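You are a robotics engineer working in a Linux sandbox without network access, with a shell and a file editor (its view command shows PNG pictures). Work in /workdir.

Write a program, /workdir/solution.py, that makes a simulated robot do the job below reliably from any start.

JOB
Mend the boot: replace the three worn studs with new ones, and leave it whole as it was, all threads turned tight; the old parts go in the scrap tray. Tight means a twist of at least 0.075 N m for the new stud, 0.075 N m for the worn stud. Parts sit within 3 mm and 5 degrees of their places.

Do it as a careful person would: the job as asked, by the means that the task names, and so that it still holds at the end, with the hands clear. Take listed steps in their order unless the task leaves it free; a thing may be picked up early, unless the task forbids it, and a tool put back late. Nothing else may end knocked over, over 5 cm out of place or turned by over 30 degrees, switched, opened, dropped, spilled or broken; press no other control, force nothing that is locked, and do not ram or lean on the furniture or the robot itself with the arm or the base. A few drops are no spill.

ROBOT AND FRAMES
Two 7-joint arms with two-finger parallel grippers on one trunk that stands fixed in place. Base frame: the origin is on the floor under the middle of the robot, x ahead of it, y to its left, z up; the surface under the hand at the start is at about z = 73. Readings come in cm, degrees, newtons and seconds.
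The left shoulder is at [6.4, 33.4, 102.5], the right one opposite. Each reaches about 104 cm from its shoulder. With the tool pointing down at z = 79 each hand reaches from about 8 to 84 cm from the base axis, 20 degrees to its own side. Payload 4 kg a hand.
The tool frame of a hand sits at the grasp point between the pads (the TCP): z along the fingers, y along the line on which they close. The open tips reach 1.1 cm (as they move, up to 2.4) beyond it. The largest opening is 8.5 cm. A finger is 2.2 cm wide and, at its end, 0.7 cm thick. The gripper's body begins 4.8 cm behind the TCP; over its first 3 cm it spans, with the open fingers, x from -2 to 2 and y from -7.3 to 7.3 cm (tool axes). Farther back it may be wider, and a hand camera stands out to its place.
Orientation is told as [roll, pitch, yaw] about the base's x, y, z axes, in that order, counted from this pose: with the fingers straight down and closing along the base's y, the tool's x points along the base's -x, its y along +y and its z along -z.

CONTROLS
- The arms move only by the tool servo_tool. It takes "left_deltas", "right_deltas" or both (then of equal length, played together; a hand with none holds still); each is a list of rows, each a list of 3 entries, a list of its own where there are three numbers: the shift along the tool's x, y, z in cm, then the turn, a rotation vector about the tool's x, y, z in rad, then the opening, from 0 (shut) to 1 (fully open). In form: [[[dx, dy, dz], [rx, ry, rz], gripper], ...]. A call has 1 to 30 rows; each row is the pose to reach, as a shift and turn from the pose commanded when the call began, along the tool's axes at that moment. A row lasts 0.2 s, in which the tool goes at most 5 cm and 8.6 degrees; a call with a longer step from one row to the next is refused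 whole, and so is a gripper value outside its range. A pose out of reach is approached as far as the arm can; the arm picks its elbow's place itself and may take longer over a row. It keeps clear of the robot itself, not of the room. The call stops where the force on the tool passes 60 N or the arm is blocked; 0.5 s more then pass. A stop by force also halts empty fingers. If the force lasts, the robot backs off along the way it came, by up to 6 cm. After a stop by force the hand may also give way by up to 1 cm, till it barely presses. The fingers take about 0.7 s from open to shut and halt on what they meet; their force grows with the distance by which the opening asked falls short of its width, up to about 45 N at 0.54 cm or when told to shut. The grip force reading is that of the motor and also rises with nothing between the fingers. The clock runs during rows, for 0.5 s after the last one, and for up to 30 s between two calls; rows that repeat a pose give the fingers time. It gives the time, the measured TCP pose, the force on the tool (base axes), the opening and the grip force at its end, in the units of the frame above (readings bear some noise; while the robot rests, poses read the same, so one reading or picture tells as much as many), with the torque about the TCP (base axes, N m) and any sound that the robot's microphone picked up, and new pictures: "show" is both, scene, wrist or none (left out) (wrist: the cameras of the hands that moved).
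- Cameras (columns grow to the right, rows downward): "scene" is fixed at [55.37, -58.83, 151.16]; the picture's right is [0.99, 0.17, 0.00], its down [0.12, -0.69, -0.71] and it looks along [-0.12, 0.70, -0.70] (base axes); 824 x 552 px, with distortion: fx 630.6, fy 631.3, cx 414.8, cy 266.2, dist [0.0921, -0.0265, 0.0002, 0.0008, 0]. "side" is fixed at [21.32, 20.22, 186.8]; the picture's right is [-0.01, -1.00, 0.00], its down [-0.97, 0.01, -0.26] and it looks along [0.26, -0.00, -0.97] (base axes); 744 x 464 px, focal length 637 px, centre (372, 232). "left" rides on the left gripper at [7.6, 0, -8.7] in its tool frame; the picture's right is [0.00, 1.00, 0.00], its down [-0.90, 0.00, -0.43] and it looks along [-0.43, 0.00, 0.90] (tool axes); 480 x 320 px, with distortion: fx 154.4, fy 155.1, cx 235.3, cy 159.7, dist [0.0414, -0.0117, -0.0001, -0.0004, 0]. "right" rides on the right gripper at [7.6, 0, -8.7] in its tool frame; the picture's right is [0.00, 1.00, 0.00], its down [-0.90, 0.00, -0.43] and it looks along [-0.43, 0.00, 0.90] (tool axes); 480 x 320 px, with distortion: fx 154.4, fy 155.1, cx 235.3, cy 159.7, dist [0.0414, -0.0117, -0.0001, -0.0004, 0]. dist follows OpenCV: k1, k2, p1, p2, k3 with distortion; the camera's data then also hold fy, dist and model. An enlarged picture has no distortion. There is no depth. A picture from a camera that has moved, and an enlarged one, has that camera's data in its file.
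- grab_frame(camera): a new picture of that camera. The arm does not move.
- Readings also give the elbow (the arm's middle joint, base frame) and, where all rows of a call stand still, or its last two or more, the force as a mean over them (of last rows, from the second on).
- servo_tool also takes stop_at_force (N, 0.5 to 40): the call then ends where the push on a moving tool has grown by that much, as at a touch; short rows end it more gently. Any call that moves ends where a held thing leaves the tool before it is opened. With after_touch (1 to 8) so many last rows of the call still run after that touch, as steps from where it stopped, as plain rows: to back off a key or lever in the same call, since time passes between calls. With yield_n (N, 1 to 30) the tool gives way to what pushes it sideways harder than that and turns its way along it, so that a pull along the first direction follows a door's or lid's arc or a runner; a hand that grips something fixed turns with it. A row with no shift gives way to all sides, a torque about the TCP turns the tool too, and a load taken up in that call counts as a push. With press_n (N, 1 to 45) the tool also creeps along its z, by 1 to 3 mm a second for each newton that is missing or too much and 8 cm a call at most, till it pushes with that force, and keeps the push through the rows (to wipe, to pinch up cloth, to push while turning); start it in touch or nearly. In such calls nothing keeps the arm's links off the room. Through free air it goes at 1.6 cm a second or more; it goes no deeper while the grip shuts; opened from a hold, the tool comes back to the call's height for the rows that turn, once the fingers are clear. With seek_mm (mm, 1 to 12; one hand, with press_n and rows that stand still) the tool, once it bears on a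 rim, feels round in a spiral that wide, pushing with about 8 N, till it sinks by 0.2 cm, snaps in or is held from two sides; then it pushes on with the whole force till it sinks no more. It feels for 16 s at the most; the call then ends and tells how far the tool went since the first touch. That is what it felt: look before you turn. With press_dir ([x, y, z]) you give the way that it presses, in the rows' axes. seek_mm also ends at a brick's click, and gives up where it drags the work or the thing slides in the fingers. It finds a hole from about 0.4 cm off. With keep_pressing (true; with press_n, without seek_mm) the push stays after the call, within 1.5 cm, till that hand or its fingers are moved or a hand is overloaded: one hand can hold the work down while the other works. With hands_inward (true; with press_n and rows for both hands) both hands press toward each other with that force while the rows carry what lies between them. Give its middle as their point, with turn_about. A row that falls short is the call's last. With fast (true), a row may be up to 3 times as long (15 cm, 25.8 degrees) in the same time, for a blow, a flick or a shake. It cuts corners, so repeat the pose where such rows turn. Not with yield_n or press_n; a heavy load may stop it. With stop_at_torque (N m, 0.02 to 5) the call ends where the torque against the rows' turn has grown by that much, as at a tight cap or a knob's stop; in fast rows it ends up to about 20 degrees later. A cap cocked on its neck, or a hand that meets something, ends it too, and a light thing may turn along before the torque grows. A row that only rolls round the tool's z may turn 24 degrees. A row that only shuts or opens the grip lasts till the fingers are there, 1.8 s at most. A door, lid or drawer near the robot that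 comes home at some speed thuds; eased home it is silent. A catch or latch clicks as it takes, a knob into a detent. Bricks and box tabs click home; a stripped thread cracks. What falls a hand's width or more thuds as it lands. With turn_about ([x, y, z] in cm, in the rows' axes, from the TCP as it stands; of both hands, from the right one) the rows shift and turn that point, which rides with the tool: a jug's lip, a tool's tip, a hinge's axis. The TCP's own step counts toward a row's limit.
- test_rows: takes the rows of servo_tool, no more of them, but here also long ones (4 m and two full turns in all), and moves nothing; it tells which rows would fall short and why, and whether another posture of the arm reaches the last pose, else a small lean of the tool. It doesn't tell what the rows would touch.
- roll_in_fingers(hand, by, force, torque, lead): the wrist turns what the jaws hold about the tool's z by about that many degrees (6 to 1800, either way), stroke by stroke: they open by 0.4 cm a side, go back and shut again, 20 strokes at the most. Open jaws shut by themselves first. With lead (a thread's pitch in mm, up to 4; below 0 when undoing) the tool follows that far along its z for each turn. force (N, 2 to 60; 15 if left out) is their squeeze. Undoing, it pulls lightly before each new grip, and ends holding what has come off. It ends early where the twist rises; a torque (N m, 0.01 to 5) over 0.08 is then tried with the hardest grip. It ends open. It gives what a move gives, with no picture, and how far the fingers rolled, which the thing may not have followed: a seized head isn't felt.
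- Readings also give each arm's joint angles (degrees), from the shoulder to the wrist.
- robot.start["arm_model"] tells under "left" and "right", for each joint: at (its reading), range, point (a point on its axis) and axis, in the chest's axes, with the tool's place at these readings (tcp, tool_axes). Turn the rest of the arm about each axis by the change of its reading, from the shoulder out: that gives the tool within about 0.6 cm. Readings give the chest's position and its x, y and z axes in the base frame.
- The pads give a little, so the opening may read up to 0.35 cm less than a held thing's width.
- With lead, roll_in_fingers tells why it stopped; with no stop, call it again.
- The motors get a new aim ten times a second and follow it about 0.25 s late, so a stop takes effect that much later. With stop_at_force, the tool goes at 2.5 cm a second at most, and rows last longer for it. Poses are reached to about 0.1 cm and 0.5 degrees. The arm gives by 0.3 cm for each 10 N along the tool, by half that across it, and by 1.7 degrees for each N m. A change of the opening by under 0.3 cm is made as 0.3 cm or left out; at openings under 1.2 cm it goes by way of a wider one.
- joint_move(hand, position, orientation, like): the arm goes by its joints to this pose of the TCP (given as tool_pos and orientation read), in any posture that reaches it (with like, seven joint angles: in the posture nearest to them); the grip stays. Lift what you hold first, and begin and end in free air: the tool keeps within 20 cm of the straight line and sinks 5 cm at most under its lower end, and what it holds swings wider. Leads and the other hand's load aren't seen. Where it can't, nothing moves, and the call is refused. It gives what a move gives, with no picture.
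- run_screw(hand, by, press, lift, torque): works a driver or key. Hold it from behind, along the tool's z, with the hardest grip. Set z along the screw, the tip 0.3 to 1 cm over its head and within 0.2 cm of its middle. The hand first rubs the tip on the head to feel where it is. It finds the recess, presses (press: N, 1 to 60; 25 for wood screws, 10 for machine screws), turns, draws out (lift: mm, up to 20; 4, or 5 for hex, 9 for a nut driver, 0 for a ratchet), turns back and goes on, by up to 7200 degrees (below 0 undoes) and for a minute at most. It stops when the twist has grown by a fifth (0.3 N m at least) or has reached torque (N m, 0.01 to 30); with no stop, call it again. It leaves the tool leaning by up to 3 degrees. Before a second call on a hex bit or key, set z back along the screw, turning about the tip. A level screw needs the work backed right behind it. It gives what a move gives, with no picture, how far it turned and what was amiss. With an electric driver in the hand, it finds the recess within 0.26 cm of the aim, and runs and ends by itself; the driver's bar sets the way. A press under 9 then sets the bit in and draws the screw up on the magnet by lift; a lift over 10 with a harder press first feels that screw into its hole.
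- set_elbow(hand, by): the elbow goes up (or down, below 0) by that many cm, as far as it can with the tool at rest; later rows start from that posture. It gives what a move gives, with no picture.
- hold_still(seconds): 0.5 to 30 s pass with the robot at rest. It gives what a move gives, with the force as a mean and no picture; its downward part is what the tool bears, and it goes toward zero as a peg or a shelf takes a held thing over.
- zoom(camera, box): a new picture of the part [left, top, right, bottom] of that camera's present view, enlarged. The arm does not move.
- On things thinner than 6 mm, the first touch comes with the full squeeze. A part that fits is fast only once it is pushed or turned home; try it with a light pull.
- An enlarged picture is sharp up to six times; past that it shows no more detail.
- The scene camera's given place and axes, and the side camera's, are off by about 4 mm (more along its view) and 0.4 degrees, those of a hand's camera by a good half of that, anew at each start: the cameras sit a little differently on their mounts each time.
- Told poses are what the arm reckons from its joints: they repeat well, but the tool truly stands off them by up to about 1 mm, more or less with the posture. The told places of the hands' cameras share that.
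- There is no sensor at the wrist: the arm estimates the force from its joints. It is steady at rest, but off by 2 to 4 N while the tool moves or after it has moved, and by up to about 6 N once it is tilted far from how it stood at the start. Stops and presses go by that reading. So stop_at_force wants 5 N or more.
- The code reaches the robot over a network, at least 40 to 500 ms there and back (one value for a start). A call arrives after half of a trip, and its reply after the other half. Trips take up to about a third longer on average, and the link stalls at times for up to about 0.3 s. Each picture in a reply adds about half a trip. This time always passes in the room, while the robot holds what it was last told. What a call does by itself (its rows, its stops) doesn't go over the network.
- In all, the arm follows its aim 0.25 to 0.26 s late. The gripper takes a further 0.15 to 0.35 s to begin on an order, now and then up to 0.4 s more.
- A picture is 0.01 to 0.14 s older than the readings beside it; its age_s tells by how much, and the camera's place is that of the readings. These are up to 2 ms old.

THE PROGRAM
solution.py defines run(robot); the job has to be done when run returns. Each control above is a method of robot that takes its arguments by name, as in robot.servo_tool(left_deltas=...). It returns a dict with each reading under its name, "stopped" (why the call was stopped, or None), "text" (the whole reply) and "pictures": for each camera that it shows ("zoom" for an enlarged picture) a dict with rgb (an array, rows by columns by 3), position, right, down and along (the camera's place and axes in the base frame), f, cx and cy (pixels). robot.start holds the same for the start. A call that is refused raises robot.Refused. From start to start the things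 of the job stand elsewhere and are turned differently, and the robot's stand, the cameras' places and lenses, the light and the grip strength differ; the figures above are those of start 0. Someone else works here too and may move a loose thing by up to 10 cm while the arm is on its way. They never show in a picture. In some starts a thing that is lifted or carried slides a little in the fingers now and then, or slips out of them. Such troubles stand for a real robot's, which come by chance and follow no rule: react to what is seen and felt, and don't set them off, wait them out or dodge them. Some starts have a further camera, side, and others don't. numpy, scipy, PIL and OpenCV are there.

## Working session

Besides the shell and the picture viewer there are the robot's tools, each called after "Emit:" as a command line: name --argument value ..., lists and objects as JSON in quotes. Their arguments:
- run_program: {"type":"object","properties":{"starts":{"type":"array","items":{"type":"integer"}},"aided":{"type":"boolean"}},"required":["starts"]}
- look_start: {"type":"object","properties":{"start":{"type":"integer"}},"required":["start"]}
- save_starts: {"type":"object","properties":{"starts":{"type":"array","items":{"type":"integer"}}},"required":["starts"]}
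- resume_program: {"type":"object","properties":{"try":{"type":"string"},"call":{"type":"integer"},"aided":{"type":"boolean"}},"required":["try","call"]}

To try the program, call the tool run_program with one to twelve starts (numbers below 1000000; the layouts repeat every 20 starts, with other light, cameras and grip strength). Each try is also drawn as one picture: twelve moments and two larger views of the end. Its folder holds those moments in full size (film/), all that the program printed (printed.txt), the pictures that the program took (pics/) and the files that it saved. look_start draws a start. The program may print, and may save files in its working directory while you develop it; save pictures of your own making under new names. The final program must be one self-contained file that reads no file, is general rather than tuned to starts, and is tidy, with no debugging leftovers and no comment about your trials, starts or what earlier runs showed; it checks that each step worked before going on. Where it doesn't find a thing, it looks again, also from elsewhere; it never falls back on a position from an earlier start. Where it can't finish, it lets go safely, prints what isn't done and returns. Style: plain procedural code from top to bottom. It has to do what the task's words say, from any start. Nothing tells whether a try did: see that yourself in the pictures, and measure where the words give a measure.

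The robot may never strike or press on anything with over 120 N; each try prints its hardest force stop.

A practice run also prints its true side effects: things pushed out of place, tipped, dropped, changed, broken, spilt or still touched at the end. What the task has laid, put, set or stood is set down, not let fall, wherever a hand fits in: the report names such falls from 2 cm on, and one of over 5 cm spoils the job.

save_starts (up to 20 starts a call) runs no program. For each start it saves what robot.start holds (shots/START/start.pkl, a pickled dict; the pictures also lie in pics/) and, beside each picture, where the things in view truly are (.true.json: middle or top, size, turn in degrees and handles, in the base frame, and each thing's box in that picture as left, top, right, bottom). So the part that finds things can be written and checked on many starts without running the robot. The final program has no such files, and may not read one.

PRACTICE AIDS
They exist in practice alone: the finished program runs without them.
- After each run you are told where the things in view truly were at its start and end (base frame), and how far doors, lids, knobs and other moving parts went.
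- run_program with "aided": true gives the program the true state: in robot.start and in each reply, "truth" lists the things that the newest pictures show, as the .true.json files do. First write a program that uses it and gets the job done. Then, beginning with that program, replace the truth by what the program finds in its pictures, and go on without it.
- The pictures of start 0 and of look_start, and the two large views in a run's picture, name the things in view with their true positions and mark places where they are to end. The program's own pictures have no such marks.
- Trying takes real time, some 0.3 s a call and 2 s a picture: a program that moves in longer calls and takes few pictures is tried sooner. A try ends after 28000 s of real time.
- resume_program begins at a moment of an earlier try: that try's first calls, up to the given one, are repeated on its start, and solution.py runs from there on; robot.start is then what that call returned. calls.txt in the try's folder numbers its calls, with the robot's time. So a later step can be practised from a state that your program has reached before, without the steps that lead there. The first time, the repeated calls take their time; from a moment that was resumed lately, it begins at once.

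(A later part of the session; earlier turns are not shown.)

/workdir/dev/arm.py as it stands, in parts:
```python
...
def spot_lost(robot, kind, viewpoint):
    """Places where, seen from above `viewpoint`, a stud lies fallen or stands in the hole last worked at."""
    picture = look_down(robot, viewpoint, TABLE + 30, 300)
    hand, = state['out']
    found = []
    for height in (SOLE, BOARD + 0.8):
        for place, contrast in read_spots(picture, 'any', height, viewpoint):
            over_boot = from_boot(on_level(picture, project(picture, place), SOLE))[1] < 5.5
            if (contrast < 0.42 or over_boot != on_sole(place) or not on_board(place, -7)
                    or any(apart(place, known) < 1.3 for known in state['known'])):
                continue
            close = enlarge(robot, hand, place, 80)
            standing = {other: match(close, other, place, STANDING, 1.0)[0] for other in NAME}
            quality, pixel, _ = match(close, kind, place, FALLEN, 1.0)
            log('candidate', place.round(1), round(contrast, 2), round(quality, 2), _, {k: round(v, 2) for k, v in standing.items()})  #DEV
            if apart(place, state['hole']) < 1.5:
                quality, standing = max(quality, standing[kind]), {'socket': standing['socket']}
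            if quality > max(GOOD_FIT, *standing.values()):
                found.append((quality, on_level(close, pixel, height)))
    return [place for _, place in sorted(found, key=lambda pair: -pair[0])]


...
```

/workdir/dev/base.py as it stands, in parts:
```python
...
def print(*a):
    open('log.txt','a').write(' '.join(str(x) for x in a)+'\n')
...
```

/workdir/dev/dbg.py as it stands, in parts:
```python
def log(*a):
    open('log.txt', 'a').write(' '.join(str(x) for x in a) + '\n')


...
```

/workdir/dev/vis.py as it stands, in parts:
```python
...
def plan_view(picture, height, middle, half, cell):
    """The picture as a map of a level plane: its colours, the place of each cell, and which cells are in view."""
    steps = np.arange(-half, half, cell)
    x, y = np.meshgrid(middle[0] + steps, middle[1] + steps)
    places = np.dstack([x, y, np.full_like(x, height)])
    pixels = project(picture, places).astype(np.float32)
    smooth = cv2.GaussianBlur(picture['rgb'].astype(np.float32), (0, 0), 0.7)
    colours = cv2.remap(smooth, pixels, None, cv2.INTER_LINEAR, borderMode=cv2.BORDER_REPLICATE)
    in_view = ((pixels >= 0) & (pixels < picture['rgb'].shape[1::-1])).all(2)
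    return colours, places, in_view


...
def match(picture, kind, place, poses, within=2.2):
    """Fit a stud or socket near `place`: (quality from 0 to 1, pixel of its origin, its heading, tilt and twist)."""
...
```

Emit:
run_program --starts '[0,1,2,4,5,6,7,8,9,10]' --aided true

```text
start 0: the program ran to its end; ended at 1221 s after 570 calls; force stops 0; side effects: pressed on wallx+ with the arm or base; picture: runs/012_start0/film.png
truly, at the start (base frame, cm): new stud middle [50.3, -10.9, 76.5], turned -90.0 degrees; new stud middle [53.9, 19.5, 87.1], turned -90.0 degrees; new stud middle [48.8, 6.3, 87.1], turned -90.0 degrees; new stud middle [50.3, -16.4, 76.5], turned -90.0 degrees; new stud middle [50.3, -21.9, 76.5], turned -90.0 degrees; new stud middle [54.0, 1.1, 87.1], turned -90.0 degrees; worn stud middle [49.7, 19.5, 86.8], turned -90.0 degrees; worn stud middle [54.6, 6.9, 86.8], turned -90.0 degrees; worn stud middle [49.2, 0.3, 86.8], turned -90.0 degrees; scrap top [51.3, 35.1, 74.5], turned -90.0 degrees; scrap tray middle [51.3, 35.1, 75.5], turned -90.0 degrees; football boot middle [51.8, 9.1, 80.3], turned -90.0 degrees; boot stud leaflet middle [79.5, 43.0, 86.3], turned -89.0 degrees; boot studs job board middle [51.3, 9.1, 74.4], turned -90.0 degrees
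truly, at the end (base frame, cm): new stud middle [49.8, 19.6, 87.4], turned 6.0 degrees; new stud middle [54.0, 19.5, 87.1], turned -90.0 degrees; new stud middle [48.8, 6.4, 87.1], turned -90.0 degrees; new stud middle [50.3, -16.4, 76.5], turned -90.0 degrees; new stud middle [50.3, -21.9, 76.5], turned -90.0 degrees; new stud middle [54.0, 1.1, 87.1], turned -90.0 degrees; worn stud middle [51.2, 32.7, 75.3], turned 118.0 degrees; worn stud middle [54.6, 6.9, 86.8], turned -90.0 degrees; worn stud middle [49.2, 0.4, 86.8], turned -90.0 degrees; scrap top [51.2, 35.1, 74.5], turned -90.0 degrees; scrap tray middle [51.2, 35.1, 75.5], turned -90.0 degrees; football boot middle [51.8, 9.2, 80.3], turned -90.0 degrees; boot stud leaflet middle [79.5, 43.0, 86.3], turned -89.0 degrees; boot studs job board middle [51.3, 9.1, 74.4], turned -90.0 degrees
worn {'part': np.float64(0.0)}
Trying again: the stud has slipped out of the fingers.
Trying again: the two views of a worn stud disagree.
Trying again: the worn stud that was lost is not to be seen.
new {'part': np.float64(0.6)}
Trying again: the stud has slipped out of the fingers.
Trying again: something is in the way of the left hand.
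Trying again: something is in the way of the left hand.

start 1: the program ran to its end; ended at 452 s after 226 calls; force stops 0; side effects: stud worn0 was dropped, not set down; picture: runs/012_start1/film.png
truly, at the start (base frame, cm): new stud middle [40.3, -20.9, 76.5], turned -90.0 degrees; new stud middle [43.9, 9.5, 87.1], turned -90.0 degrees; new stud middle [38.8, -3.7, 87.1], turned -90.0 degrees; new stud middle [40.3, -26.4, 76.5], turned -90.0 degrees; new stud middle [40.3, -31.9, 76.5], turned -90.0 degrees; new stud middle [44.0, -8.9, 87.1], turned -90.0 degrees; worn stud middle [39.7, 9.5, 86.8], turned -90.0 degrees; worn stud middle [44.6, -3.1, 86.8], turned -90.0 degrees; worn stud middle [39.2, -9.7, 86.8], turned -90.0 degrees; scrap top [41.3, 25.1, 74.5], turned -90.0 degrees; football boot middle [41.8, -0.9, 80.3], turned -90.0 degrees; boot studs job board middle [41.3, -0.9, 74.4], turned -90.0 degrees; scrap tray middle [41.3, 25.1, 75.5], turned -90.0 degrees; boot stud leaflet middle [74.6, 25.0, 86.3], turned -74.0 degrees; duster middle [58.3, -55.0, 74.7], its own corners [[65.1, -64.9, 73.1], [56.6, -63.3, 75.2], [51.7, -43.5, 73.1], [65.6, -56.9, 74.9]], 33% lying open
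truly, at the end (base frame, cm): new stud middle [40.3, -20.9, 76.5], turned -90.0 degrees; new stud middle [43.7, 9.6, 87.1], turned -90.0 degrees; new stud middle [38.7, -3.7, 87.1], turned -90.0 degrees; new stud middle [40.3, -26.4, 76.5], turned -90.0 degrees; new stud middle [39.5, 9.5, 87.4], turned -145.0 degrees; new stud middle [44.0, -8.8, 87.1], turned -90.0 degrees; worn stud middle [41.0, 23.4, 75.3], turned -140.0 degrees; worn stud middle [44.5, -3.0, 86.8], turned -90.0 degrees; worn stud middle [39.2, -9.7, 86.8], turned -90.0 degrees; scrap top [41.3, 25.2, 74.5], turned -90.0 degrees; scrap tray middle [41.3, 25.2, 75.5], turned -90.0 degrees; football boot middle [41.7, -0.8, 80.3], turned -90.0 degrees; boot studs job board middle [41.3, -0.9, 74.4], turned -90.0 degrees; boot stud leaflet middle [74.6, 25.0, 86.3], turned -74.0 degrees
worn {'part': np.float64(0.6)}
Trying again: the stud has slipped out of the fingers.
new {'part': np.float64(1.0)}
Trying again: the stud has slipped out of the fingers.

start 2: the program crashed; ended at 1528 s after 818 calls; force stops 0; side effects: stud4 is still touched; stud worn0 was dropped, not set down; picture: runs/012_start2/film.png
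truly, at the start (base frame, cm): new stud middle [40.3, -15.9, 76.5], turned -90.0 degrees; new stud middle [43.9, 14.5, 87.1], turned -90.0 degrees; new stud middle [38.8, 1.3, 87.1], turned -90.0 degrees; new stud middle [40.3, -21.4, 76.5], turned -90.0 degrees; new stud middle [40.3, -26.9, 76.5], turned -90.0 degrees; new stud middle [44.0, -3.9, 87.1], turned -90.0 degrees; worn stud middle [39.7, 14.5, 86.8], turned -90.0 degrees; worn stud middle [44.6, 1.9, 86.8], turned -90.0 degrees; worn stud middle [39.2, -4.7, 86.8], turned -90.0 degrees; scrap top [41.3, 30.1, 74.5], turned -90.0 degrees; football boot middle [41.8, 4.1, 80.3], turned -90.0 degrees; boot studs job board middle [41.3, 4.1, 74.4], turned -90.0 degrees; scrap tray middle [41.3, 30.1, 75.5], turned -90.0 degrees
truly, at the end (base frame, cm): new stud middle [40.3, -15.9, 76.5], turned -90.0 degrees; new stud middle [43.7, 14.5, 87.1], turned -90.0 degrees; new stud middle [38.7, 1.2, 87.1], turned -89.0 degrees; new stud middle [40.3, -21.4, 76.5], turned -90.0 degrees; new stud middle [30.1, 30.4, 83.1], turned -12.0 degrees; new stud middle [44.0, -3.9, 87.1], turned -89.0 degrees; worn stud middle [40.3, 19.7, 74.9], turned -150.0 degrees; worn stud middle [44.5, 1.9, 86.8], turned -89.0 degrees; worn stud middle [39.2, -4.8, 86.8], turned -90.0 degrees; scrap top [41.3, 30.1, 74.5], turned -90.0 degrees; scrap tray middle [41.3, 30.1, 75.5], turned -90.0 degrees; football boot middle [41.7, 4.1, 80.3], turned -90.0 degrees; boot studs job board middle [41.3, 4.1, 74.4], turned -90.0 degrees
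worn {'part': np.float64(0.3)}
Trying again: the stud has slipped out of the fingers.
Trying again: the worn stud that was lost is not to be seen.
Trying again: the worn stud that was lost is not to be seen.
Trying again: the worn stud that was lost is not to be seen.
Trying again: the worn stud that was lost is not to be seen.
Not done: the worn stud that was lost is not to be seen.
new {'part': np.float64(0.6)}
Trying again: the stud has slipped out of the fingers.
Trying again: the stud has slipped out of the fingers.
Trying again: the board was not felt.
Trying again: the board was not felt.
Trying again: the board was not felt.
Not done: the board was not felt.
Traceback (most recent call last):
  File "solution.py", line 1013, in run
    persist(fit_new, robot, 1)
    ~~~~~~~^^^^^^^^^^^^^^^^^^^
  File "solution.py", line 921, in persist
    put_aside(robot, state['carrier'])
    ~~~~~~~~~^^^^^^^^^^^^^^^^^^^^^^^^^
  File "solution.py", line 809, in put_aside
    raise Setback('the board was not felt')
<run_path>.Setback: the board was not felt

start 4: the program ran to its end; ended at 4525 s after 1784 calls; force stops 0; side effects: stud worn0 was dropped, not set down; picture: runs/012_start4/film.png
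truly, at the start (base frame, cm): new stud middle [55.3, -10.9, 76.5], turned -90.0 degrees; new stud middle [58.9, 19.5, 87.1], turned -90.0 degrees; new stud middle [53.8, 6.3, 87.1], turned -90.0 degrees; new stud middle [55.3, -16.4, 76.5], turned -90.0 degrees; new stud middle [55.3, -21.9, 76.5], turned -90.0 degrees; new stud middle [59.0, 1.1, 87.1], turned -90.0 degrees; worn stud middle [54.7, 19.5, 86.8], turned -90.0 degrees; worn stud middle [59.6, 6.9, 86.8], turned -90.0 degrees; worn stud middle [54.2, 0.3, 86.8], turned -90.0 degrees; scrap top [56.3, 35.1, 74.5], turned -90.0 degrees; football boot middle [56.8, 9.1, 80.3], turned -90.0 degrees; scrap tray middle [56.3, 35.1, 75.5], turned -90.0 degrees; boot studs job board middle [56.3, 9.1, 74.4], turned -90.0 degrees
truly, at the end (base frame, cm): new stud middle [45.1, -18.3, 75.1], turned 108.0 degrees; new stud middle [58.9, 19.6, 87.1], turned -90.0 degrees; new stud middle [53.8, 6.4, 87.1], turned -90.0 degrees; new stud middle [55.3, -16.4, 76.5], turned -90.0 degrees; new stud middle [55.3, -21.9, 76.5], turned -90.0 degrees; new stud middle [59.0, 1.2, 87.1], turned -90.0 degrees; worn stud middle [55.0, 24.5, 74.9], turned -150.0 degrees; worn stud middle [59.6, 7.0, 86.8], turned -90.0 degrees; worn stud middle [54.2, 0.4, 86.8], turned -90.0 degrees; scrap top [56.3, 35.1, 74.5], turned -90.0 degrees; scrap tray middle [56.3, 35.1, 75.5], turned -90.0 degrees; football boot middle [56.8, 9.2, 80.3], turned -90.0 degrees; boot studs job board middle [56.3, 9.1, 74.4], turned -90.0 degrees; boot stud leaflet middle [87.8, 41.3, 86.3], turned -93.0 degrees
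worn {'part': np.float64(0.3)}
Trying again: the stud has slipped out of the fingers.
Trying again: the worn stud that was lost is not to be seen.
Trying again: the worn stud that was lost is not to be seen.
Trying again: the worn stud that was lost is not to be seen.
Trying again: the worn stud that was lost is not to be seen.
Not done: the worn stud that was lost is not to be seen.
new {'part': np.float64(0.3)}
Trying again: the stud has slipped out of the fingers.
Trying again: the new stud that has fallen cannot be stood up.
Trying again: the new stud that has fallen cannot be stood up.
Trying again: the new stud that has fallen cannot be stood up.
Trying again: the new stud that has fallen cannot be stood up.
Not done: the new stud that has fallen cannot be stood up.

start 5: the program crashed; ended at 1039 s after 446 calls; force stops 0; side effects: stud4 is still touched; stud worn0 was dropped, not set down; picture: runs/012_start5/film.png
truly, at the start (base frame, cm): new stud middle [55.3, -20.9, 76.5], turned -90.0 degrees; new stud middle [58.9, 9.5, 87.1], turned -90.0 degrees; new stud middle [53.8, -3.7, 87.1], turned -90.0 degrees; new stud middle [55.3, -26.4, 76.5], turned -90.0 degrees; new stud middle [55.3, -31.9, 76.5], turned -90.0 degrees; new stud middle [59.0, -8.9, 87.1], turned -90.0 degrees; worn stud middle [54.7, 9.5, 86.8], turned -90.0 degrees; worn stud middle [59.6, -3.1, 86.8], turned -90.0 degrees; worn stud middle [54.2, -9.7, 86.8], turned -90.0 degrees; scrap top [56.3, 25.1, 74.5], turned -90.0 degrees; football boot middle [56.8, -0.9, 80.3], turned -90.0 degrees; scrap tray middle [56.3, 25.1, 75.5], turned -90.0 degrees; boot studs job board middle [56.3, -0.9, 74.4], turned -90.0 degrees
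truly, at the end (base frame, cm): new stud middle [55.3, -20.9, 76.5], turned -90.0 degrees; new stud middle [58.8, 9.5, 87.1], turned -90.0 degrees; new stud middle [53.8, -3.8, 87.1], turned -90.0 degrees; new stud middle [55.3, -26.4, 76.5], turned -90.0 degrees; new stud middle [45.8, 25.5, 80.3], turned -171.0 degrees; new stud middle [59.0, -8.9, 87.1], turned -90.0 degrees; worn stud middle [56.3, 23.5, 75.3], turned -9.0 degrees; worn stud middle [59.5, -3.1, 86.8], turned -90.0 degrees; worn stud middle [54.2, -9.8, 86.8], turned -90.0 degrees; scrap top [56.3, 25.2, 74.5], turned -90.0 degrees; scrap tray middle [56.3, 25.2, 75.5], turned -90.0 degrees; football boot middle [56.7, -0.9, 80.3], turned -90.0 degrees; boot studs job board middle [56.3, -0.9, 74.4], turned -90.0 degrees
worn {'part': np.float64(1.0)}
Trying again: the stud has slipped out of the fingers.
new {'part': np.float64(0.3)}
Trying again: the stud has slipped out of the fingers.
Trying again: the stud has slipped out of the fingers.
Trying again: the two views of a new stud disagree.
Trying again: something is in the way of the left hand.
Trying again: something is in the way of the left hand.
Not done: something is in the way of the left hand.
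Traceback (most recent call last):
  File "solution.py", line 1013, in run
    persist(fit_new, robot, 1)
    ~~~~~~~^^^^^^^^^^^^^^^^^^^
  File "solution.py", line 921, in persist
    put_aside(robot, state['carrier'])
    ~~~~~~~~~^^^^^^^^^^^^^^^^^^^^^^^^^
  File "solution.py", line 807, in put_aside
    sink(robot, hand, target + 4 * UP, pointing)
    ~~~~^^^^^^^^^^^^^^^^^^^^^^^^^^^^^^^^^^^^^^^^
  File "solution.py", line 388, in sink
    raise Setback('something is in the way of the %s hand' % hand)
<run_path>.Setback: something is in the way of the left hand

start 6: the program ran to its end; ended at 1448 s after 656 calls; force stops 0; side effects: stud worn0 was dropped, not set down; picture: runs/012_start6/film.png
truly, at the start (base frame, cm): new stud middle [40.3, -25.9, 76.5], turned -90.0 degrees; new stud middle [43.9, 4.5, 87.1], turned -90.0 degrees; new stud middle [38.8, -8.7, 87.1], turned -90.0 degrees; new stud middle [40.3, -31.4, 76.5], turned -90.0 degrees; new stud middle [40.3, -36.9, 76.5], turned -90.0 degrees; new stud middle [44.0, -13.9, 87.1], turned -90.0 degrees; worn stud middle [39.7, 4.5, 86.8], turned -90.0 degrees; worn stud middle [44.6, -8.1, 86.8], turned -90.0 degrees; worn stud middle [39.2, -14.7, 86.8], turned -90.0 degrees; scrap top [41.3, 20.1, 74.5], turned -90.0 degrees; football boot middle [41.8, -5.9, 80.3], turned -90.0 degrees; scrap tray middle [41.3, 20.1, 75.5], turned -90.0 degrees; boot studs job board middle [41.3, -5.9, 74.4], turned -90.0 degrees
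truly, at the end (base frame, cm): new stud middle [40.3, -25.9, 76.5], turned -90.0 degrees; new stud middle [43.7, 4.5, 87.1], turned -89.0 degrees; new stud middle [38.7, -8.7, 87.1], turned -89.0 degrees; new stud middle [39.5, 4.5, 87.4], turned -149.0 degrees; new stud middle [40.3, -36.9, 76.5], turned -90.0 degrees; new stud middle [44.0, -13.9, 87.1], turned -89.0 degrees; worn stud middle [39.9, 9.1, 74.9], turned -150.0 degrees; worn stud middle [44.5, -8.1, 86.8], turned -89.0 degrees; worn stud middle [39.2, -14.7, 86.8], turned -89.0 degrees; scrap top [41.3, 20.1, 74.5], turned -90.0 degrees; scrap tray middle [41.3, 20.1, 75.5], turned -90.0 degrees; football boot middle [41.7, -5.9, 80.3], turned -89.0 degrees; boot studs job board middle [41.3, -5.9, 74.4], turned -90.0 degrees; boot stud leaflet middle [81.4, 21.7, 86.3], turned -103.0 degrees
worn {'part': np.float64(0.3)}
Trying again: the stud has slipped out of the fingers.
Trying again: the worn stud that was lost is not to be seen.
Trying again: the worn stud that was lost is not to be seen.
Trying again: the worn stud that was lost is not to be seen.
Trying again: the worn stud that was lost is not to be seen.
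Not done: the worn stud that was lost is not to be seen.
new {'part': np.float64(1.0)}
Trying again: the stud has slipped out of the fingers.

start 7: the program ran to its end; ended at 489 s after 259 calls; force stops 0; side effects: none; picture: runs/012_start7/film.png
truly, at the start (base frame, cm): new stud middle [55.3, -5.9, 76.5], turned -90.0 degrees; new stud middle [58.9, 24.5, 87.1], turned -90.0 degrees; new stud middle [53.8, 11.3, 87.1], turned -90.0 degrees; new stud middle [55.3, -11.4, 76.5], turned -90.0 degrees; new stud middle [55.3, -16.9, 76.5], turned -90.0 degrees; new stud middle [59.0, 6.1, 87.1], turned -90.0 degrees; worn stud middle [54.7, 24.5, 86.8], turned -90.0 degrees; worn stud middle [59.6, 11.9, 86.8], turned -90.0 degrees; worn stud middle [54.2, 5.3, 86.8], turned -90.0 degrees; scrap top [56.3, 40.1, 74.5], turned -90.0 degrees; football boot middle [56.8, 14.1, 80.3], turned -90.0 degrees; scrap tray middle [56.3, 40.1, 75.5], turned -90.0 degrees; boot studs job board middle [56.3, 14.1, 74.4], turned -90.0 degrees
truly, at the end (base frame, cm): new stud middle [54.9, 24.6, 87.4], turned 154.0 degrees; new stud middle [59.1, 24.6, 87.1], turned -90.0 degrees; new stud middle [53.9, 11.4, 87.1], turned -90.0 degrees; new stud middle [55.3, -11.4, 76.5], turned -90.0 degrees; new stud middle [55.3, -16.9, 76.5], turned -90.0 degrees; new stud middle [59.0, 6.2, 87.1], turned -90.0 degrees; worn stud middle [56.3, 38.1, 75.3], turned -29.0 degrees; worn stud middle [59.7, 12.0, 86.8], turned -90.0 degrees; worn stud middle [54.2, 5.4, 86.8], turned -90.0 degrees; scrap top [56.3, 40.1, 74.5], turned -90.0 degrees; scrap tray middle [56.3, 40.1, 75.5], turned -90.0 degrees; football boot middle [56.9, 14.2, 80.3],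 turned -90.0 degrees; boot studs job board middle [56.3, 14.1, 74.4], turned -90.0 degrees; boot stud leaflet middle [93.2, 42.0, 86.3], turned -74.0 degrees
worn {'part': np.float64(0.0)}
Trying again: the stud has slipped out of the fingers.
new {'part': np.float64(1.0)}
Trying again: the stud has slipped out of the fingers.

start 8: the program ran to its end; ended at 1286 s after 510 calls; force stops 0; side effects: none; picture: runs/012_start8/film.png
truly, at the start (base frame, cm): new stud middle [60.3, -15.9, 76.5], turned -90.0 degrees; new stud middle [63.9, 14.5, 87.1], turned -90.0 degrees; new stud middle [58.8, 1.3, 87.1], turned -90.0 degrees; new stud middle [60.3, -21.4, 76.5], turned -90.0 degrees; new stud middle [60.3, -26.9, 76.5], turned -90.0 degrees; new stud middle [64.0, -3.9, 87.1], turned -90.0 degrees; worn stud middle [59.7, 14.5, 86.8], turned -90.0 degrees; worn stud middle [64.6, 1.9, 86.8], turned -90.0 degrees; worn stud middle [59.2, -4.7, 86.8], turned -90.0 degrees; scrap top [61.3, 30.1, 74.5], turned -90.0 degrees; football boot middle [61.8, 4.1, 80.3], turned -90.0 degrees; boot studs job board middle [61.3, 4.1, 74.4], turned -90.0 degrees; scrap tray middle [61.3, 30.1, 75.5], turned -90.0 degrees
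truly, at the end (base frame, cm): new stud middle [60.4, -16.0, 76.5], turned -90.0 degrees; new stud middle [63.8, 14.5, 87.1], turned -90.0 degrees; new stud middle [58.8, 1.3, 87.1], turned -90.0 degrees; new stud middle [60.3, -21.4, 76.5], turned -90.0 degrees; new stud middle [57.5, -14.1, 75.2], turned -104.0 degrees; new stud middle [64.0, -3.9, 87.1], turned -90.0 degrees; worn stud middle [61.5, 28.0, 75.3], turned 152.0 degrees; worn stud middle [64.6, 1.9, 86.8], turned -90.0 degrees; worn stud middle [59.2, -4.7, 86.8], turned -90.0 degrees; scrap top [61.3, 30.1, 74.5], turned -90.0 degrees; scrap tray middle [61.3, 30.1, 75.5], turned -90.0 degrees; football boot middle [61.7, 4.1, 80.3], turned -90.0 degrees; boot studs job board middle [61.3, 4.1, 74.4], turned -90.0 degrees; boot stud leaflet middle [95.9, 35.2, 86.3], turned -88.0 degrees
worn {'part': np.float64(0.6)}
Trying again: the stud has slipped out of the fingers.
new {'part': np.float64(0.3)}
Trying again: the stud has slipped out of the fingers.
Trying again: the new stud cannot be picked up.
Trying again: the new stud cannot be picked up.
Trying again: the new stud cannot be picked up.
Trying again: the new stud cannot be picked up.
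Not done: the new stud cannot be picked up.

start 9: the program ran to its end; ended at 1868 s after 833 calls; force stops 0; side effects: stud worn0 was dropped, not set down; picture: runs/012_start9/film.png
truly, at the start (base frame, cm): new stud middle [45.3, -10.9, 76.5], turned -90.0 degrees; new stud middle [48.9, 19.5, 87.1], turned -90.0 degrees; new stud middle [43.8, 6.3, 87.1], turned -90.0 degrees; new stud middle [45.3, -16.4, 76.5], turned -90.0 degrees; new stud middle [45.3, -21.9, 76.5], turned -90.0 degrees; new stud middle [49.0, 1.1, 87.1], turned -90.0 degrees; worn stud middle [44.7, 19.5, 86.8], turned -90.0 degrees; worn stud middle [49.6, 6.9, 86.8], turned -90.0 degrees; worn stud middle [44.2, 0.3, 86.8], turned -90.0 degrees; scrap top [46.3, 35.1, 74.5], turned -90.0 degrees; football boot middle [46.8, 9.1, 80.3], turned -90.0 degrees; scrap tray middle [46.3, 35.1, 75.5], turned -90.0 degrees; boot studs job board middle [46.3, 9.1, 74.4], turned -90.0 degrees
truly, at the end (base frame, cm): new stud middle [49.0, 19.5, 87.1], turned -90.0 degrees; new stud middle [43.8, 6.4, 87.1], turned -90.0 degrees; new stud middle [45.3, -16.4, 76.5], turned -90.0 degrees; new stud middle [45.3, -21.9, 76.5], turned -90.0 degrees; worn stud middle [43.8, 30.6, 75.3], turned 75.0 degrees; worn stud middle [49.6, 6.9, 86.8], turned -90.0 degrees; worn stud middle [44.2, 0.4, 86.8], turned -90.0 degrees; scrap top [46.9, 34.6, 74.5], turned -90.0 degrees; scrap tray middle [46.9, 34.6, 75.5], turned -90.0 degrees; football boot middle [46.9, 9.1, 80.3], turned -90.0 degrees; boot studs job board middle [46.3, 9.1, 74.4], turned -90.0 degrees; boot stud leaflet middle [79.6, 30.2, 86.3], turned -102.0 degrees
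worn {'part': np.float64(1.0)}
Trying again: the stud has slipped out of the fingers.
Trying again: the worn stud cannot be picked up.
Trying again: the worn stud cannot be picked up.
Trying again: the worn stud cannot be picked up.
Trying again: the worn stud cannot be picked up.
Not done: the worn stud cannot be picked up.
new {'part': np.float64(1.0)}
Trying again: the stud has slipped out of the fingers.
Trying again: the new stud cannot be picked up.
Trying again: the new stud cannot be picked up.
Trying again: the new stud cannot be picked up.
Trying again: the new stud cannot be picked up.
Not done: the new stud cannot be picked up.

start 10: the program ran to its end; ended at 1125 s after 552 calls; force stops 0; side effects: none; picture: runs/012_start10/film.png
truly, at the start (base frame, cm): new stud middle [55.3, -15.9, 76.5], turned -90.0 degrees; new stud middle [58.9, 14.5, 87.1], turned -90.0 degrees; new stud middle [53.8, 1.3, 87.1], turned -90.0 degrees; new stud middle [55.3, -21.4, 76.5], turned -90.0 degrees; new stud middle [55.3, -26.9, 76.5], turned -90.0 degrees; new stud middle [59.0, -3.9, 87.1], turned -90.0 degrees; worn stud middle [54.7, 14.5, 86.8], turned -90.0 degrees; worn stud middle [59.6, 1.9, 86.8], turned -90.0 degrees; worn stud middle [54.2, -4.7, 86.8], turned -90.0 degrees; scrap top [56.3, 30.1, 74.5], turned -90.0 degrees; football boot middle [56.8, 4.1, 80.3], turned -90.0 degrees; scrap tray middle [56.3, 30.1, 75.5], turned -90.0 degrees; boot studs job board middle [56.3, 4.1, 74.4], turned -90.0 degrees
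truly, at the end (base frame, cm): new stud middle [55.3, -15.9, 76.5], turned -90.0 degrees; new stud middle [58.9, 14.5, 87.1], turned -90.0 degrees; new stud middle [53.8, 1.3, 87.1], turned -90.0 degrees; new stud middle [55.3, -21.4, 76.5], turned -90.0 degrees; new stud middle [55.9, -26.9, 77.0], turned -90.0 degrees; new stud middle [59.0, -3.9, 87.1], turned -90.0 degrees; worn stud middle [56.3, 28.0, 75.3], turned -68.0 degrees; worn stud middle [59.6, 1.9, 86.8], turned -90.0 degrees; worn stud middle [54.2, -4.7, 86.8], turned -90.0 degrees; scrap top [56.2, 30.1, 74.5], turned -90.0 degrees; scrap tray middle [56.2, 30.1, 75.5], turned -90.0 degrees; football boot middle [56.8, 4.1, 80.3], turned -90.0 degrees; boot studs job board middle [56.3, 4.1, 74.4], turned -90.0 degrees; boot stud leaflet middle [91.5, 27.0, 86.3], turned -100.0 degrees
worn {'part': np.float64(1.0)}
Trying again: the stud has slipped out of the fingers.
new {'part': np.float64(0.0)}
Trying again: the stud has slipped out of the fingers.
Trying again: the new stud that was lost is not to be seen.
Trying again: the new stud that was lost is not to be seen.
Trying again: the new stud that was lost is not to be seen.
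Trying again: the new stud that was lost is not to be seen.
Not done: the new stud that was lost is not to be seen.
```

```bash
cd /workdir && cat > dev/key.py <<'E'
import sys,re,ast
# key.py DIR [from] [to] : key lines of a log
d=sys.argv[1]; a=int(sys.argv[2]) if len(sys.argv)>2 else 0; b=int(sys.argv[3]) if len(sys.argv)>3 else 60
out=[];t=0
for i,l in enumerate(open('runs/'+d+'/log.txt')):
    l=l.rstrip()
    if l.startswith('  '):
        t=l.split()[0]; continue
    if l.startswith(('layout','spots','felt','TRUTH held','TRUTH out','TRUTH over','TRUTH on ')): continue
    if l.startswith('candidate'):
        m=re.match(r'candidate \[(.*?)\] (\S+) (\S+) \[(.*?)\] (.*)',l); st=ast.literal_eval(m[5].replace('np.float64','').replace('np.float32',''))
        if float(m[3])<0.42 or max(st.values())>float(m[3])+.08: continue
        l='cand %s c%.2f q%s [%s] %s'%(' '.join(m[1].split()),float(m[2]),m[3],' '.join(m[4].split()),list(st.values()))
    if l.startswith(('LOST','TRUTH')):
        k=l.index('['); L=ast.literal_eval(l[k:]); 
        if l.startswith('LOST'): L=[x for x in L if x[3]>2 or not(abs(x[1][2]-76.5)<.05 or 86.75<x[1][2]<87.15)]
        l=l[:k]+' '.join('%s%s y%d t%d'%(x[0][0],x[1],x[2],x[3]) for x in L if x[0]!='foot')
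    out.append('%d %s %s'%(i,t,re.sub(r' +',' ',l.replace('np.float64',''))[:150]))
print('\n'.join(out[a:b])); print('of',len(out))
E
for s in 1 5 10; do echo == $s; python3 dev/key.py 012_start$s 0 22; done
```

```text
== 1
12 20.2 located worn [39.57 9.47 86.29] 0.78 0.79 [0. 0. 0.] [0. 0. 0.] 0.0
43 111.8 LOST w[40.4, 25.5, 75.3] y-153 t31
44 111.8 SETBACK the stud has slipped out of the fingers
52 118.8 cand 40.2 25.5 74.9 c0.82 q0.66 [80. 31. 41.] [0.54, 0.55, 0.51]
53 118.8 cand 45. 31.1 74.9 c0.59 q0.51 [268. 104. -4.] [0.16, 0.16, 0.25]
61 150.0 located worn [40.23 25.45 74.8 ] 0.69 0.69 [84. 31. 41.] [82. 31. 41.] 0.2
67 168.2 located worn [40.17 25.38 74.73] 0.69 0.69 [84. 31. 41.] [78. 31. 45.] 1.1
75 190.2 touch 84.0 0 [-0.02 0.05 0.6 ]
77 192.1 TRUTH pinched w[40.2, 25.6, 75.3] y-152 t33
82 198.1 tray 139 [41.1 24.9 75.5] things 0.0
89 214.2 TRUTH laid w[41.0, 23.4, 75.3] y-140 t32
97 224.1 plan [ 40.3 -31.7 76. ] [('right', [39.5, 9.6, 86.5])]
104 239.1 located new [ 40.35 -31.76 76.09] 0.75 0.74 [0. 0. 0.] [0. 0. 0.] 1.7
123 263.6 LOST n[39.3, 8.8, 87.5] y-90 t0 w[41.0, 23.4, 75.3] y-140 t32
124 263.6 SETBACK the stud has slipped out of the fingers
136 282.1 cand 43.6 -7.9 86.5 c0.65 q0.53 [274. 31. 34.] [0.3, 0.44, 0.27]
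138 282.1 cand 44. 9.5 86.5 c0.62 q0.79 [0. 180. 54.] [0.74, 0.73, 0.58]
139 282.1 cand 39.3 -10.7 86.5 c0.50 q0.43 [102. 31. 19.] [0.46, 0.44, 0.31]
154 334.9 located new [43.65 9.51 86.32] 0.71 0.77 [0. 0. 2.] [0. 0. 0.] 0.1
157 348.0 located new [39.21 8.73 86.7 ] 0.77 0.72 [0. 0. 0.] [ 0. 0. 58.] 0.7
163 364.7 located new [39.26 8.87 87.05] 0.67 0.72 [ 0. 0. -2.] [0. 0. 0.] 1.0
182 395.7 located socket [39.5 9.6 86.42] 0.9 0.8 [ 0. 0. 24.] [ 0. 0. 52.] 1.2
of 26
== 5
13 24.5 located worn [54.65 9.41 85.98] 0.79 0.8 [0. 0. 0.] [0. 0. 0.] 1.3
46 129.7 LOST w[59.2, 24.2, 75.3] y-99 t180
47 129.7 SETBACK the stud has slipped out of the fingers
54 138.3 cand 59.7 24.4 74.9 c0.75 q0.9 [0. 180. 32.] [0.44, 0.45, 0.65]
55 138.3 cand 60.7 19.2 74.9 c0.57 q0.45 [88. 104. 2.] [0.17, 0.14, 0.31]
57 138.3 cand 52.5 19.4 74.9 c0.47 q0.46 [46. 31. 47.] [0.12, 0.14, 0.21]
60 138.3 cand 52.3 31. 74.9 c0.42 q0.43 [306. 31. -4.] [0.23, 0.23, 0.26]
65 170.8 located worn [59.14 24.14 74.6 ] 0.78 0.78 [ 0. 180. 8.] [ 0. 180. 10.] 0.5
71 190.7 located worn [59.2 24.09 74.66] 0.76 0.75 [ 0. 180. 8.] [ 0. 180. 10.] 0.1
79 213.4 touch 0.0 0 [ 0.08 0.08 -0.03]
81 215.6 TRUTH pinched w[59.2, 24.1, 75.3] y-101 t180
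86 223.8 tray 141 [56.2 25.2 75.5] things 0.0
93 241.7 TRUTH laid w[56.3, 23.5, 75.3] y-9 t180
101 253.9 plan [ 55.5 -31.8 76. ] [('right', [54.8, 9.5, 86.5])]
108 271.0 located new [ 55.3 -31.85 75.81] 0.73 0.75 [0. 0. 0.] [0. 0. 0.] 2.7
125 295.4 LOST n[59.5, -13.4, 74.9] y63 t104 w[56.3, 23.5, 75.3] y-9 t180
126 295.4 SETBACK the stud has slipped out of the fingers
136 303.5 cand 54.5 -4.9 86.5 c0.44 q0.55 [80. 31. 49.] [0.39, 0.55, 0.3]
138 303.5 cand 59.9 -13.1 74.9 c0.60 q0.59 [332. 104. -2.] [0.41, 0.42, 0.34]
143 334.9 located new [ 59.04 -13.09 74.24] 0.63 0.64 [332. 104. 4.] [334. 104. -4.] 2.3
147 347.7 located new [ 59.08 -13.07 74.27] 0.59 0.62 [332. 104. 0.] [334. 104. -4.] 2.0
154 367.5 touch -61.9785213794607 30 [-0.04 -0.01 -0.47]
of 68
== 10
12 21.6 located worn [54.71 14.48 86.28] 0.81 0.78 [0. 0. 0.] [0. 0. 0.] 6.2
47 124.5 LOST w[57.6, 27.2, 75.3] y-158 t180
48 124.5 SETBACK the stud has slipped out of the fingers
55 132.3 cand 57.7 27.2 74.9 c0.80 q0.87 [0. 180. 50.] [0.4, 0.41, 0.68]
56 132.3 cand 60.4 24.1 74.9 c0.57 q0.46 [96. 104. 4.] [0.13, 0.12, 0.27]
58 132.3 cand 52.2 24.3 74.9 c0.46 q0.44 [42. 31. 47.] [0.16, 0.14, 0.24]
64 161.2 located worn [57.59 27.16 75.27] 0.77 0.77 [ 0. 180. 16.] [ 0. 180. 8.] 6.1
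70 181.2 located worn [57.55 27.12 75.17] 0.78 0.77 [ 0. 180. 8.] [ 0. 180. 8.] 5.6
78 202.9 touch 0.0 0 [0.09 0.04 0.39]
80 204.7 TRUTH pinched w[57.5, 27.0, 75.3] y-159 t179
85 212.3 tray 140 [56.4 29.8 75.5] things 0.0
92 229.5 TRUTH laid w[56.3, 28.0, 75.3] y-68 t180
98 238.2 plan [ 55.4 -27. 76. ] [('right', [54.7, 14.1, 86.5])]
107 259.0 located new [ 55.29 -26.91 75.65] 0.73 0.76 [0. 0. 0.] [0. 0. 0.] 3.2
126 283.5 LOST n[55.9, -26.9, 77.0] y-90 t0 w[56.3, 28.0, 75.3] y-68 t180
127 283.5 SETBACK the stud has slipped out of the fingers
135 292.1 cand 55.4 -21.2 74.9 c0.60 q0.63 [142. 31. 0.] [0.68, 0.7, 0.61]
178 375.1 cand 51.8 25.9 74.9 c0.83 q0.45 [334. 31. 19.] [0.34, 0.36, 0.31]
199 430.2 SETBACK the new stud that was lost is not to be seen
226 485.1 cand 55.2 -21.4 74.9 c0.51 q0.55 [244. 31. -4.] [0.63, 0.63, 0.54]
228 485.1 cand 54.9 -15.6 74.9 c0.43 q0.58 [198. 31. 2.] [0.64, 0.62, 0.51]
247 526.8 cand 51.9 25.8 74.9 c0.82 q0.44 [328. 31. 28.] [0.36, 0.37, 0.32]
of 50
```

```bash
cd /workdir && ls runs/012_start5; for s in 1:41,42p\;86,89p 5:44,45p\;90,93p 10:45,46p\;89,92p; do echo == $s; n=${s%%:*}; awk 'NR>1' runs/012_start$n/log.txt | sed -n "${s#*:}" | cut -c1-135,165-300 | sed 's/J \[.*\]//' ; done; grep -h "heard" runs/012_start{1,5,10,8}/log.txt | awk '{print $1,$3,$NF}' | head -20; echo == 8;  python3 dev/key.py 012_start8 0 40
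```

```text
calls.txt
film
film.png
log.txt
pics
printed.txt
solution.py
== 1:41,42p;86,89p
  110.4 l set_gap<slip [40.43, 18.92, 93.27] [0.1, 0.1, -89.7] F [0.1, -1.8, 1.3] M -0.03 gap 3.01 0.0 J [77, 45, 93, 111, -46, 76, -59
  111.8 l set_gap<slip [40.43, 18.93, 93.27] [0.1, 0.1, -89.7] F [0.1, -1.7, 1.6] M -0.03 gap 0.0 32.8 J [77, 45, 93, 111, -46, 76, -59
  210.8 l feel<lay_in_tray [41.04, 23.23, 77.02] [-0.2, 0.2, -89.0] F [-0.4, -2.0, 8.7] M -0.05 gap 1.73 41.6 J [62, 62, 78, 123, -71, 
  212.4 l back_off<let_go [41.01, 23.3, 77.03] [-0.3, 0.3, -89.0] F [0.7, -0.1, 1.9] M -0.06 gap 2.59 0.2 J [62, 62, 78, 123, -71, 66, 
  214.2 l rise<lay_in_tray [40.98, 23.31, 93.19] [0.0, 0.1, -89.0] F [-0.4, 0.2, 0.6] M -0.05 gap 2.59 0.0 J [71, 47, 97, 113, -48, 79,
TRUTH laid [('worn', [41.0, 23.4, 75.3], -140.0, 32), ('foot', [41.7, -0.9, 80.3], -90.0, 0)]
== 5:44,45p;90,93p
  128.1 l set_gap<slip [57.17, 26.21, 93.1] [-0.2, 0.0, -89.8] F [0.6, -0.7, 0.8] M 0.08 gap 2.99 0.1  
  129.7 l set_gap<slip [57.17, 26.21, 93.1] [-0.2, 0.0, -89.8] F [0.6, -0.7, 0.7] M 0.09 gap 0.0 33.3  
  237.9 l feel<lay_in_tray [56.22, 23.66, 76.87] [0.0, -0.1, -88.2] F [-1.5, -0.4, 8.1] M 0.13 gap 1.72 42.2 J [48, 71, 78, 94, -72, 77
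  239.7 l back_off<let_go [56.22, 23.62, 76.87] [0.0, -0.1, -88.2] F [-0.3, 0.2, 2.4] M 0.11 gap 2.6 0.0 J [48, 71, 78, 94, -72, 77, -5
  241.7 l rise<lay_in_tray [56.17, 23.58, 93.23] [0.0, -0.1, -88.2] F [0.5, -0.3, -2.3] M 0.06 gap 2.6 0.1 J [50, 58, 88, 84, -58, 91, 
TRUTH laid [('worn', [56.3, 23.5, 75.3], -9.0, 180), ('foot', [56.7, -0.9, 80.3], -90.0, 0)]
== 10:45,46p;89,92p
  123.0 l set_gap<slip [56.39, 29.86, 93.15] [0.1, 0.3, -90.0] F [1.0, -2.2, 1.7] M 0.14 gap 3.0 0.0   
  124.5 l set_gap<slip [56.39, 29.86, 93.15] [0.1, 0.3, -90.0] F [1.0, -2.3, 1.8] M 0.13 gap 0.0 35.9  
  225.9 l feel<lay_in_tray [56.44, 28.16, 76.99] [0.4, 0.0, -88.9] F [1.7, 0.1, 5.4] M 0.12 gap 1.76 45.0 J [41, 64, 69, 95, -65, 68, -
  227.6 l back_off<let_go [56.38, 28.16, 77.0] [-0.2, -0.1, -88.9] F [1.0, -0.2, 0.1] M 0.18 gap 2.6 0.1 J [41, 64, 69, 94, -64, 69, -4
  229.5 l rise<lay_in_tray [56.31, 28.17, 93.25] [0.1, -0.1, -88.9] F [0.6, 0.0, 0.8] M 0.07 gap 2.6 0.1 J [44, 52, 79, 85, -51, 84, -5
TRUTH laid [('worn', [56.3, 28.0, 75.3], -68.0, 180), ('foot', [56.8, 4.1, 80.3], -90.0, 0)]
110.4 set_gap<slip thud']
128.1 set_gap<slip thud']
711.1 spin<locate thud']
123.0 set_gap<slip thud']
282.2 set_gap<slip thud']
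134.0 set_gap<slip thud']
343.6 set_gap<slip thud']
== 8
13 27.3 located worn [59.59 14.32 86.64] 0.74 0.76 [0. 0. 0.] [0. 0. 0.] 14.2
45 135.7 LOST w[59.2, 19.3, 74.9] y-138 t31
46 135.7 SETBACK the stud has slipped out of the fingers
55 144.2 cand 59.1 19.1 74.9 c0.83 q0.74 [196. 31. 49.] [0.55, 0.56, 0.48]
56 144.2 cand 65.4 35.9 74.9 c0.53 q0.47 [264. 104. 2.] [0.16, 0.14, 0.27]
65 178.1 located worn [59.16 19.24 74.88] 0.77 0.71 [186. 31. 2.] [196. 31. 49.] 10.0
69 191.5 located worn [59.14 19.23 74.85] 0.76 0.51 [188. 31. 0.] [198. 31. 49.] 9.6
76 212.5 touch 109.20127354683402 30 [-0.09 0.09 0.62]
78 214.5 TRUTH pinched w[59.1, 19.3, 74.9] y-143 t31
85 230.5 located worn [59.07 19.16 74.82] 0.78 0.76 [198. 31. 45.] [200. 31. 45.] 8.7
92 250.6 touch 144.85138535695398 30 [-0.05 0.03 0.53]
94 252.8 TRUTH pinched w[59.1, 19.0, 74.9] y-151 t27
101 267.7 tray 142 [61.5 29.6 75.5] things 0.0
108 285.9 TRUTH laid w[61.5, 28.0, 75.3] y152 t0
116 299.5 plan [ 60.3 -26.9 76. ] [('right', [59.6, 14.5, 86.5])]
123 317.5 located new [ 60.3 -26.93 76.2 ] 0.68 0.71 [0. 0. 2.] [ 0. 0. -2.] 4.7
141 345.1 LOST n[57.4, -14.1, 75.2] y-105 t180 w[61.5, 28.0, 75.3] y152 t0
142 345.1 SETBACK the stud has slipped out of the fingers
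154 354.8 cand 57.3 -14. 74.9 c0.81 q0.89 [0. 180. 18.] [0.39, 0.39, 0.73]
155 354.8 cand 60.3 -21.7 74.9 c0.63 q0.6 [186. 31. 0.] [0.66, 0.67, 0.55]
161 395.4 located new [ 57.37 -14.09 75.59] 0.52 0.62 [ 0. 180. 2.] [ 0. 180. -2.] 3.5
167 417.1 located new [ 57.38 -14.07 75.47] 0.75 0.79 [ 0. 180. -4.] [ 0. 180. 12.] 2.5
175 437.6 touch -180.0 0 [-0.04 -0.02 -2.75]
177 440.1 TRUTH pinched n[60.3, -15.9, 76.5] y-90 t0 n[57.4, -14.1, 75.2] y-105 t180
184 462.4 located new [ 57.39 -14.06 75.46] 0.74 0.78 [ 0. 180. -4.] [ 0. 180. 16.] 2.0
192 487.0 touch -119.99999999999999 0 [ 0.01 -0.03 -0.72]
194 489.2 TRUTH pinched n[57.4, -14.0, 75.2] y-105 t175
201 509.1 located new [ 57.37 -14.09 75.54] 0.71 0.78 [ 0. 180. -4.] [ 0. 180. 16.] 3.9
209 533.0 touch -59.999999999999986 0 [ 0.04 -0.05 -0.62]
211 535.1 TRUTH pinched n[57.4, -14.1, 75.2] y-105 t177
213 537.7 SETBACK the new stud cannot be picked up
224 547.0 cand 57.4 -14. 74.9 c0.78 q0.9 [0. 180. 10.] [0.39, 0.4, 0.74]
226 547.0 cand 60.5 -21.8 74.9 c0.65 q0.52 [222. 31. 15.] [0.58, 0.6, 0.49]
231 581.0 located new [ 57.4 -14.13 75.56] 0.6 0.62 [ 0. 180. 52.] [ 0. 180. 38.] 2.4
237 602.1 located new [ 57.41 -14.09 75.48] 0.74 0.79 [ 0. 180. -4.] [ 0. 180. 14.] 2.1
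245 620.9 touch -180.0 0 [-0.05 -0.02 -2.77]
247 623.2 TRUTH pinched n[57.5, -14.1, 75.2] y-105 t180
254 643.5 located new [ 57.41 -14.11 75.5 ] 0.68 0.78 [ 0. 180. 54.] [ 0. 180. 14.] 1.7
262 667.3 touch -120.00000000000001 0 [-0.02 0.01 -0.67]
264 669.5 TRUTH pinched n[57.4, -14.1, 75.2] y-105 t177
of 84
```

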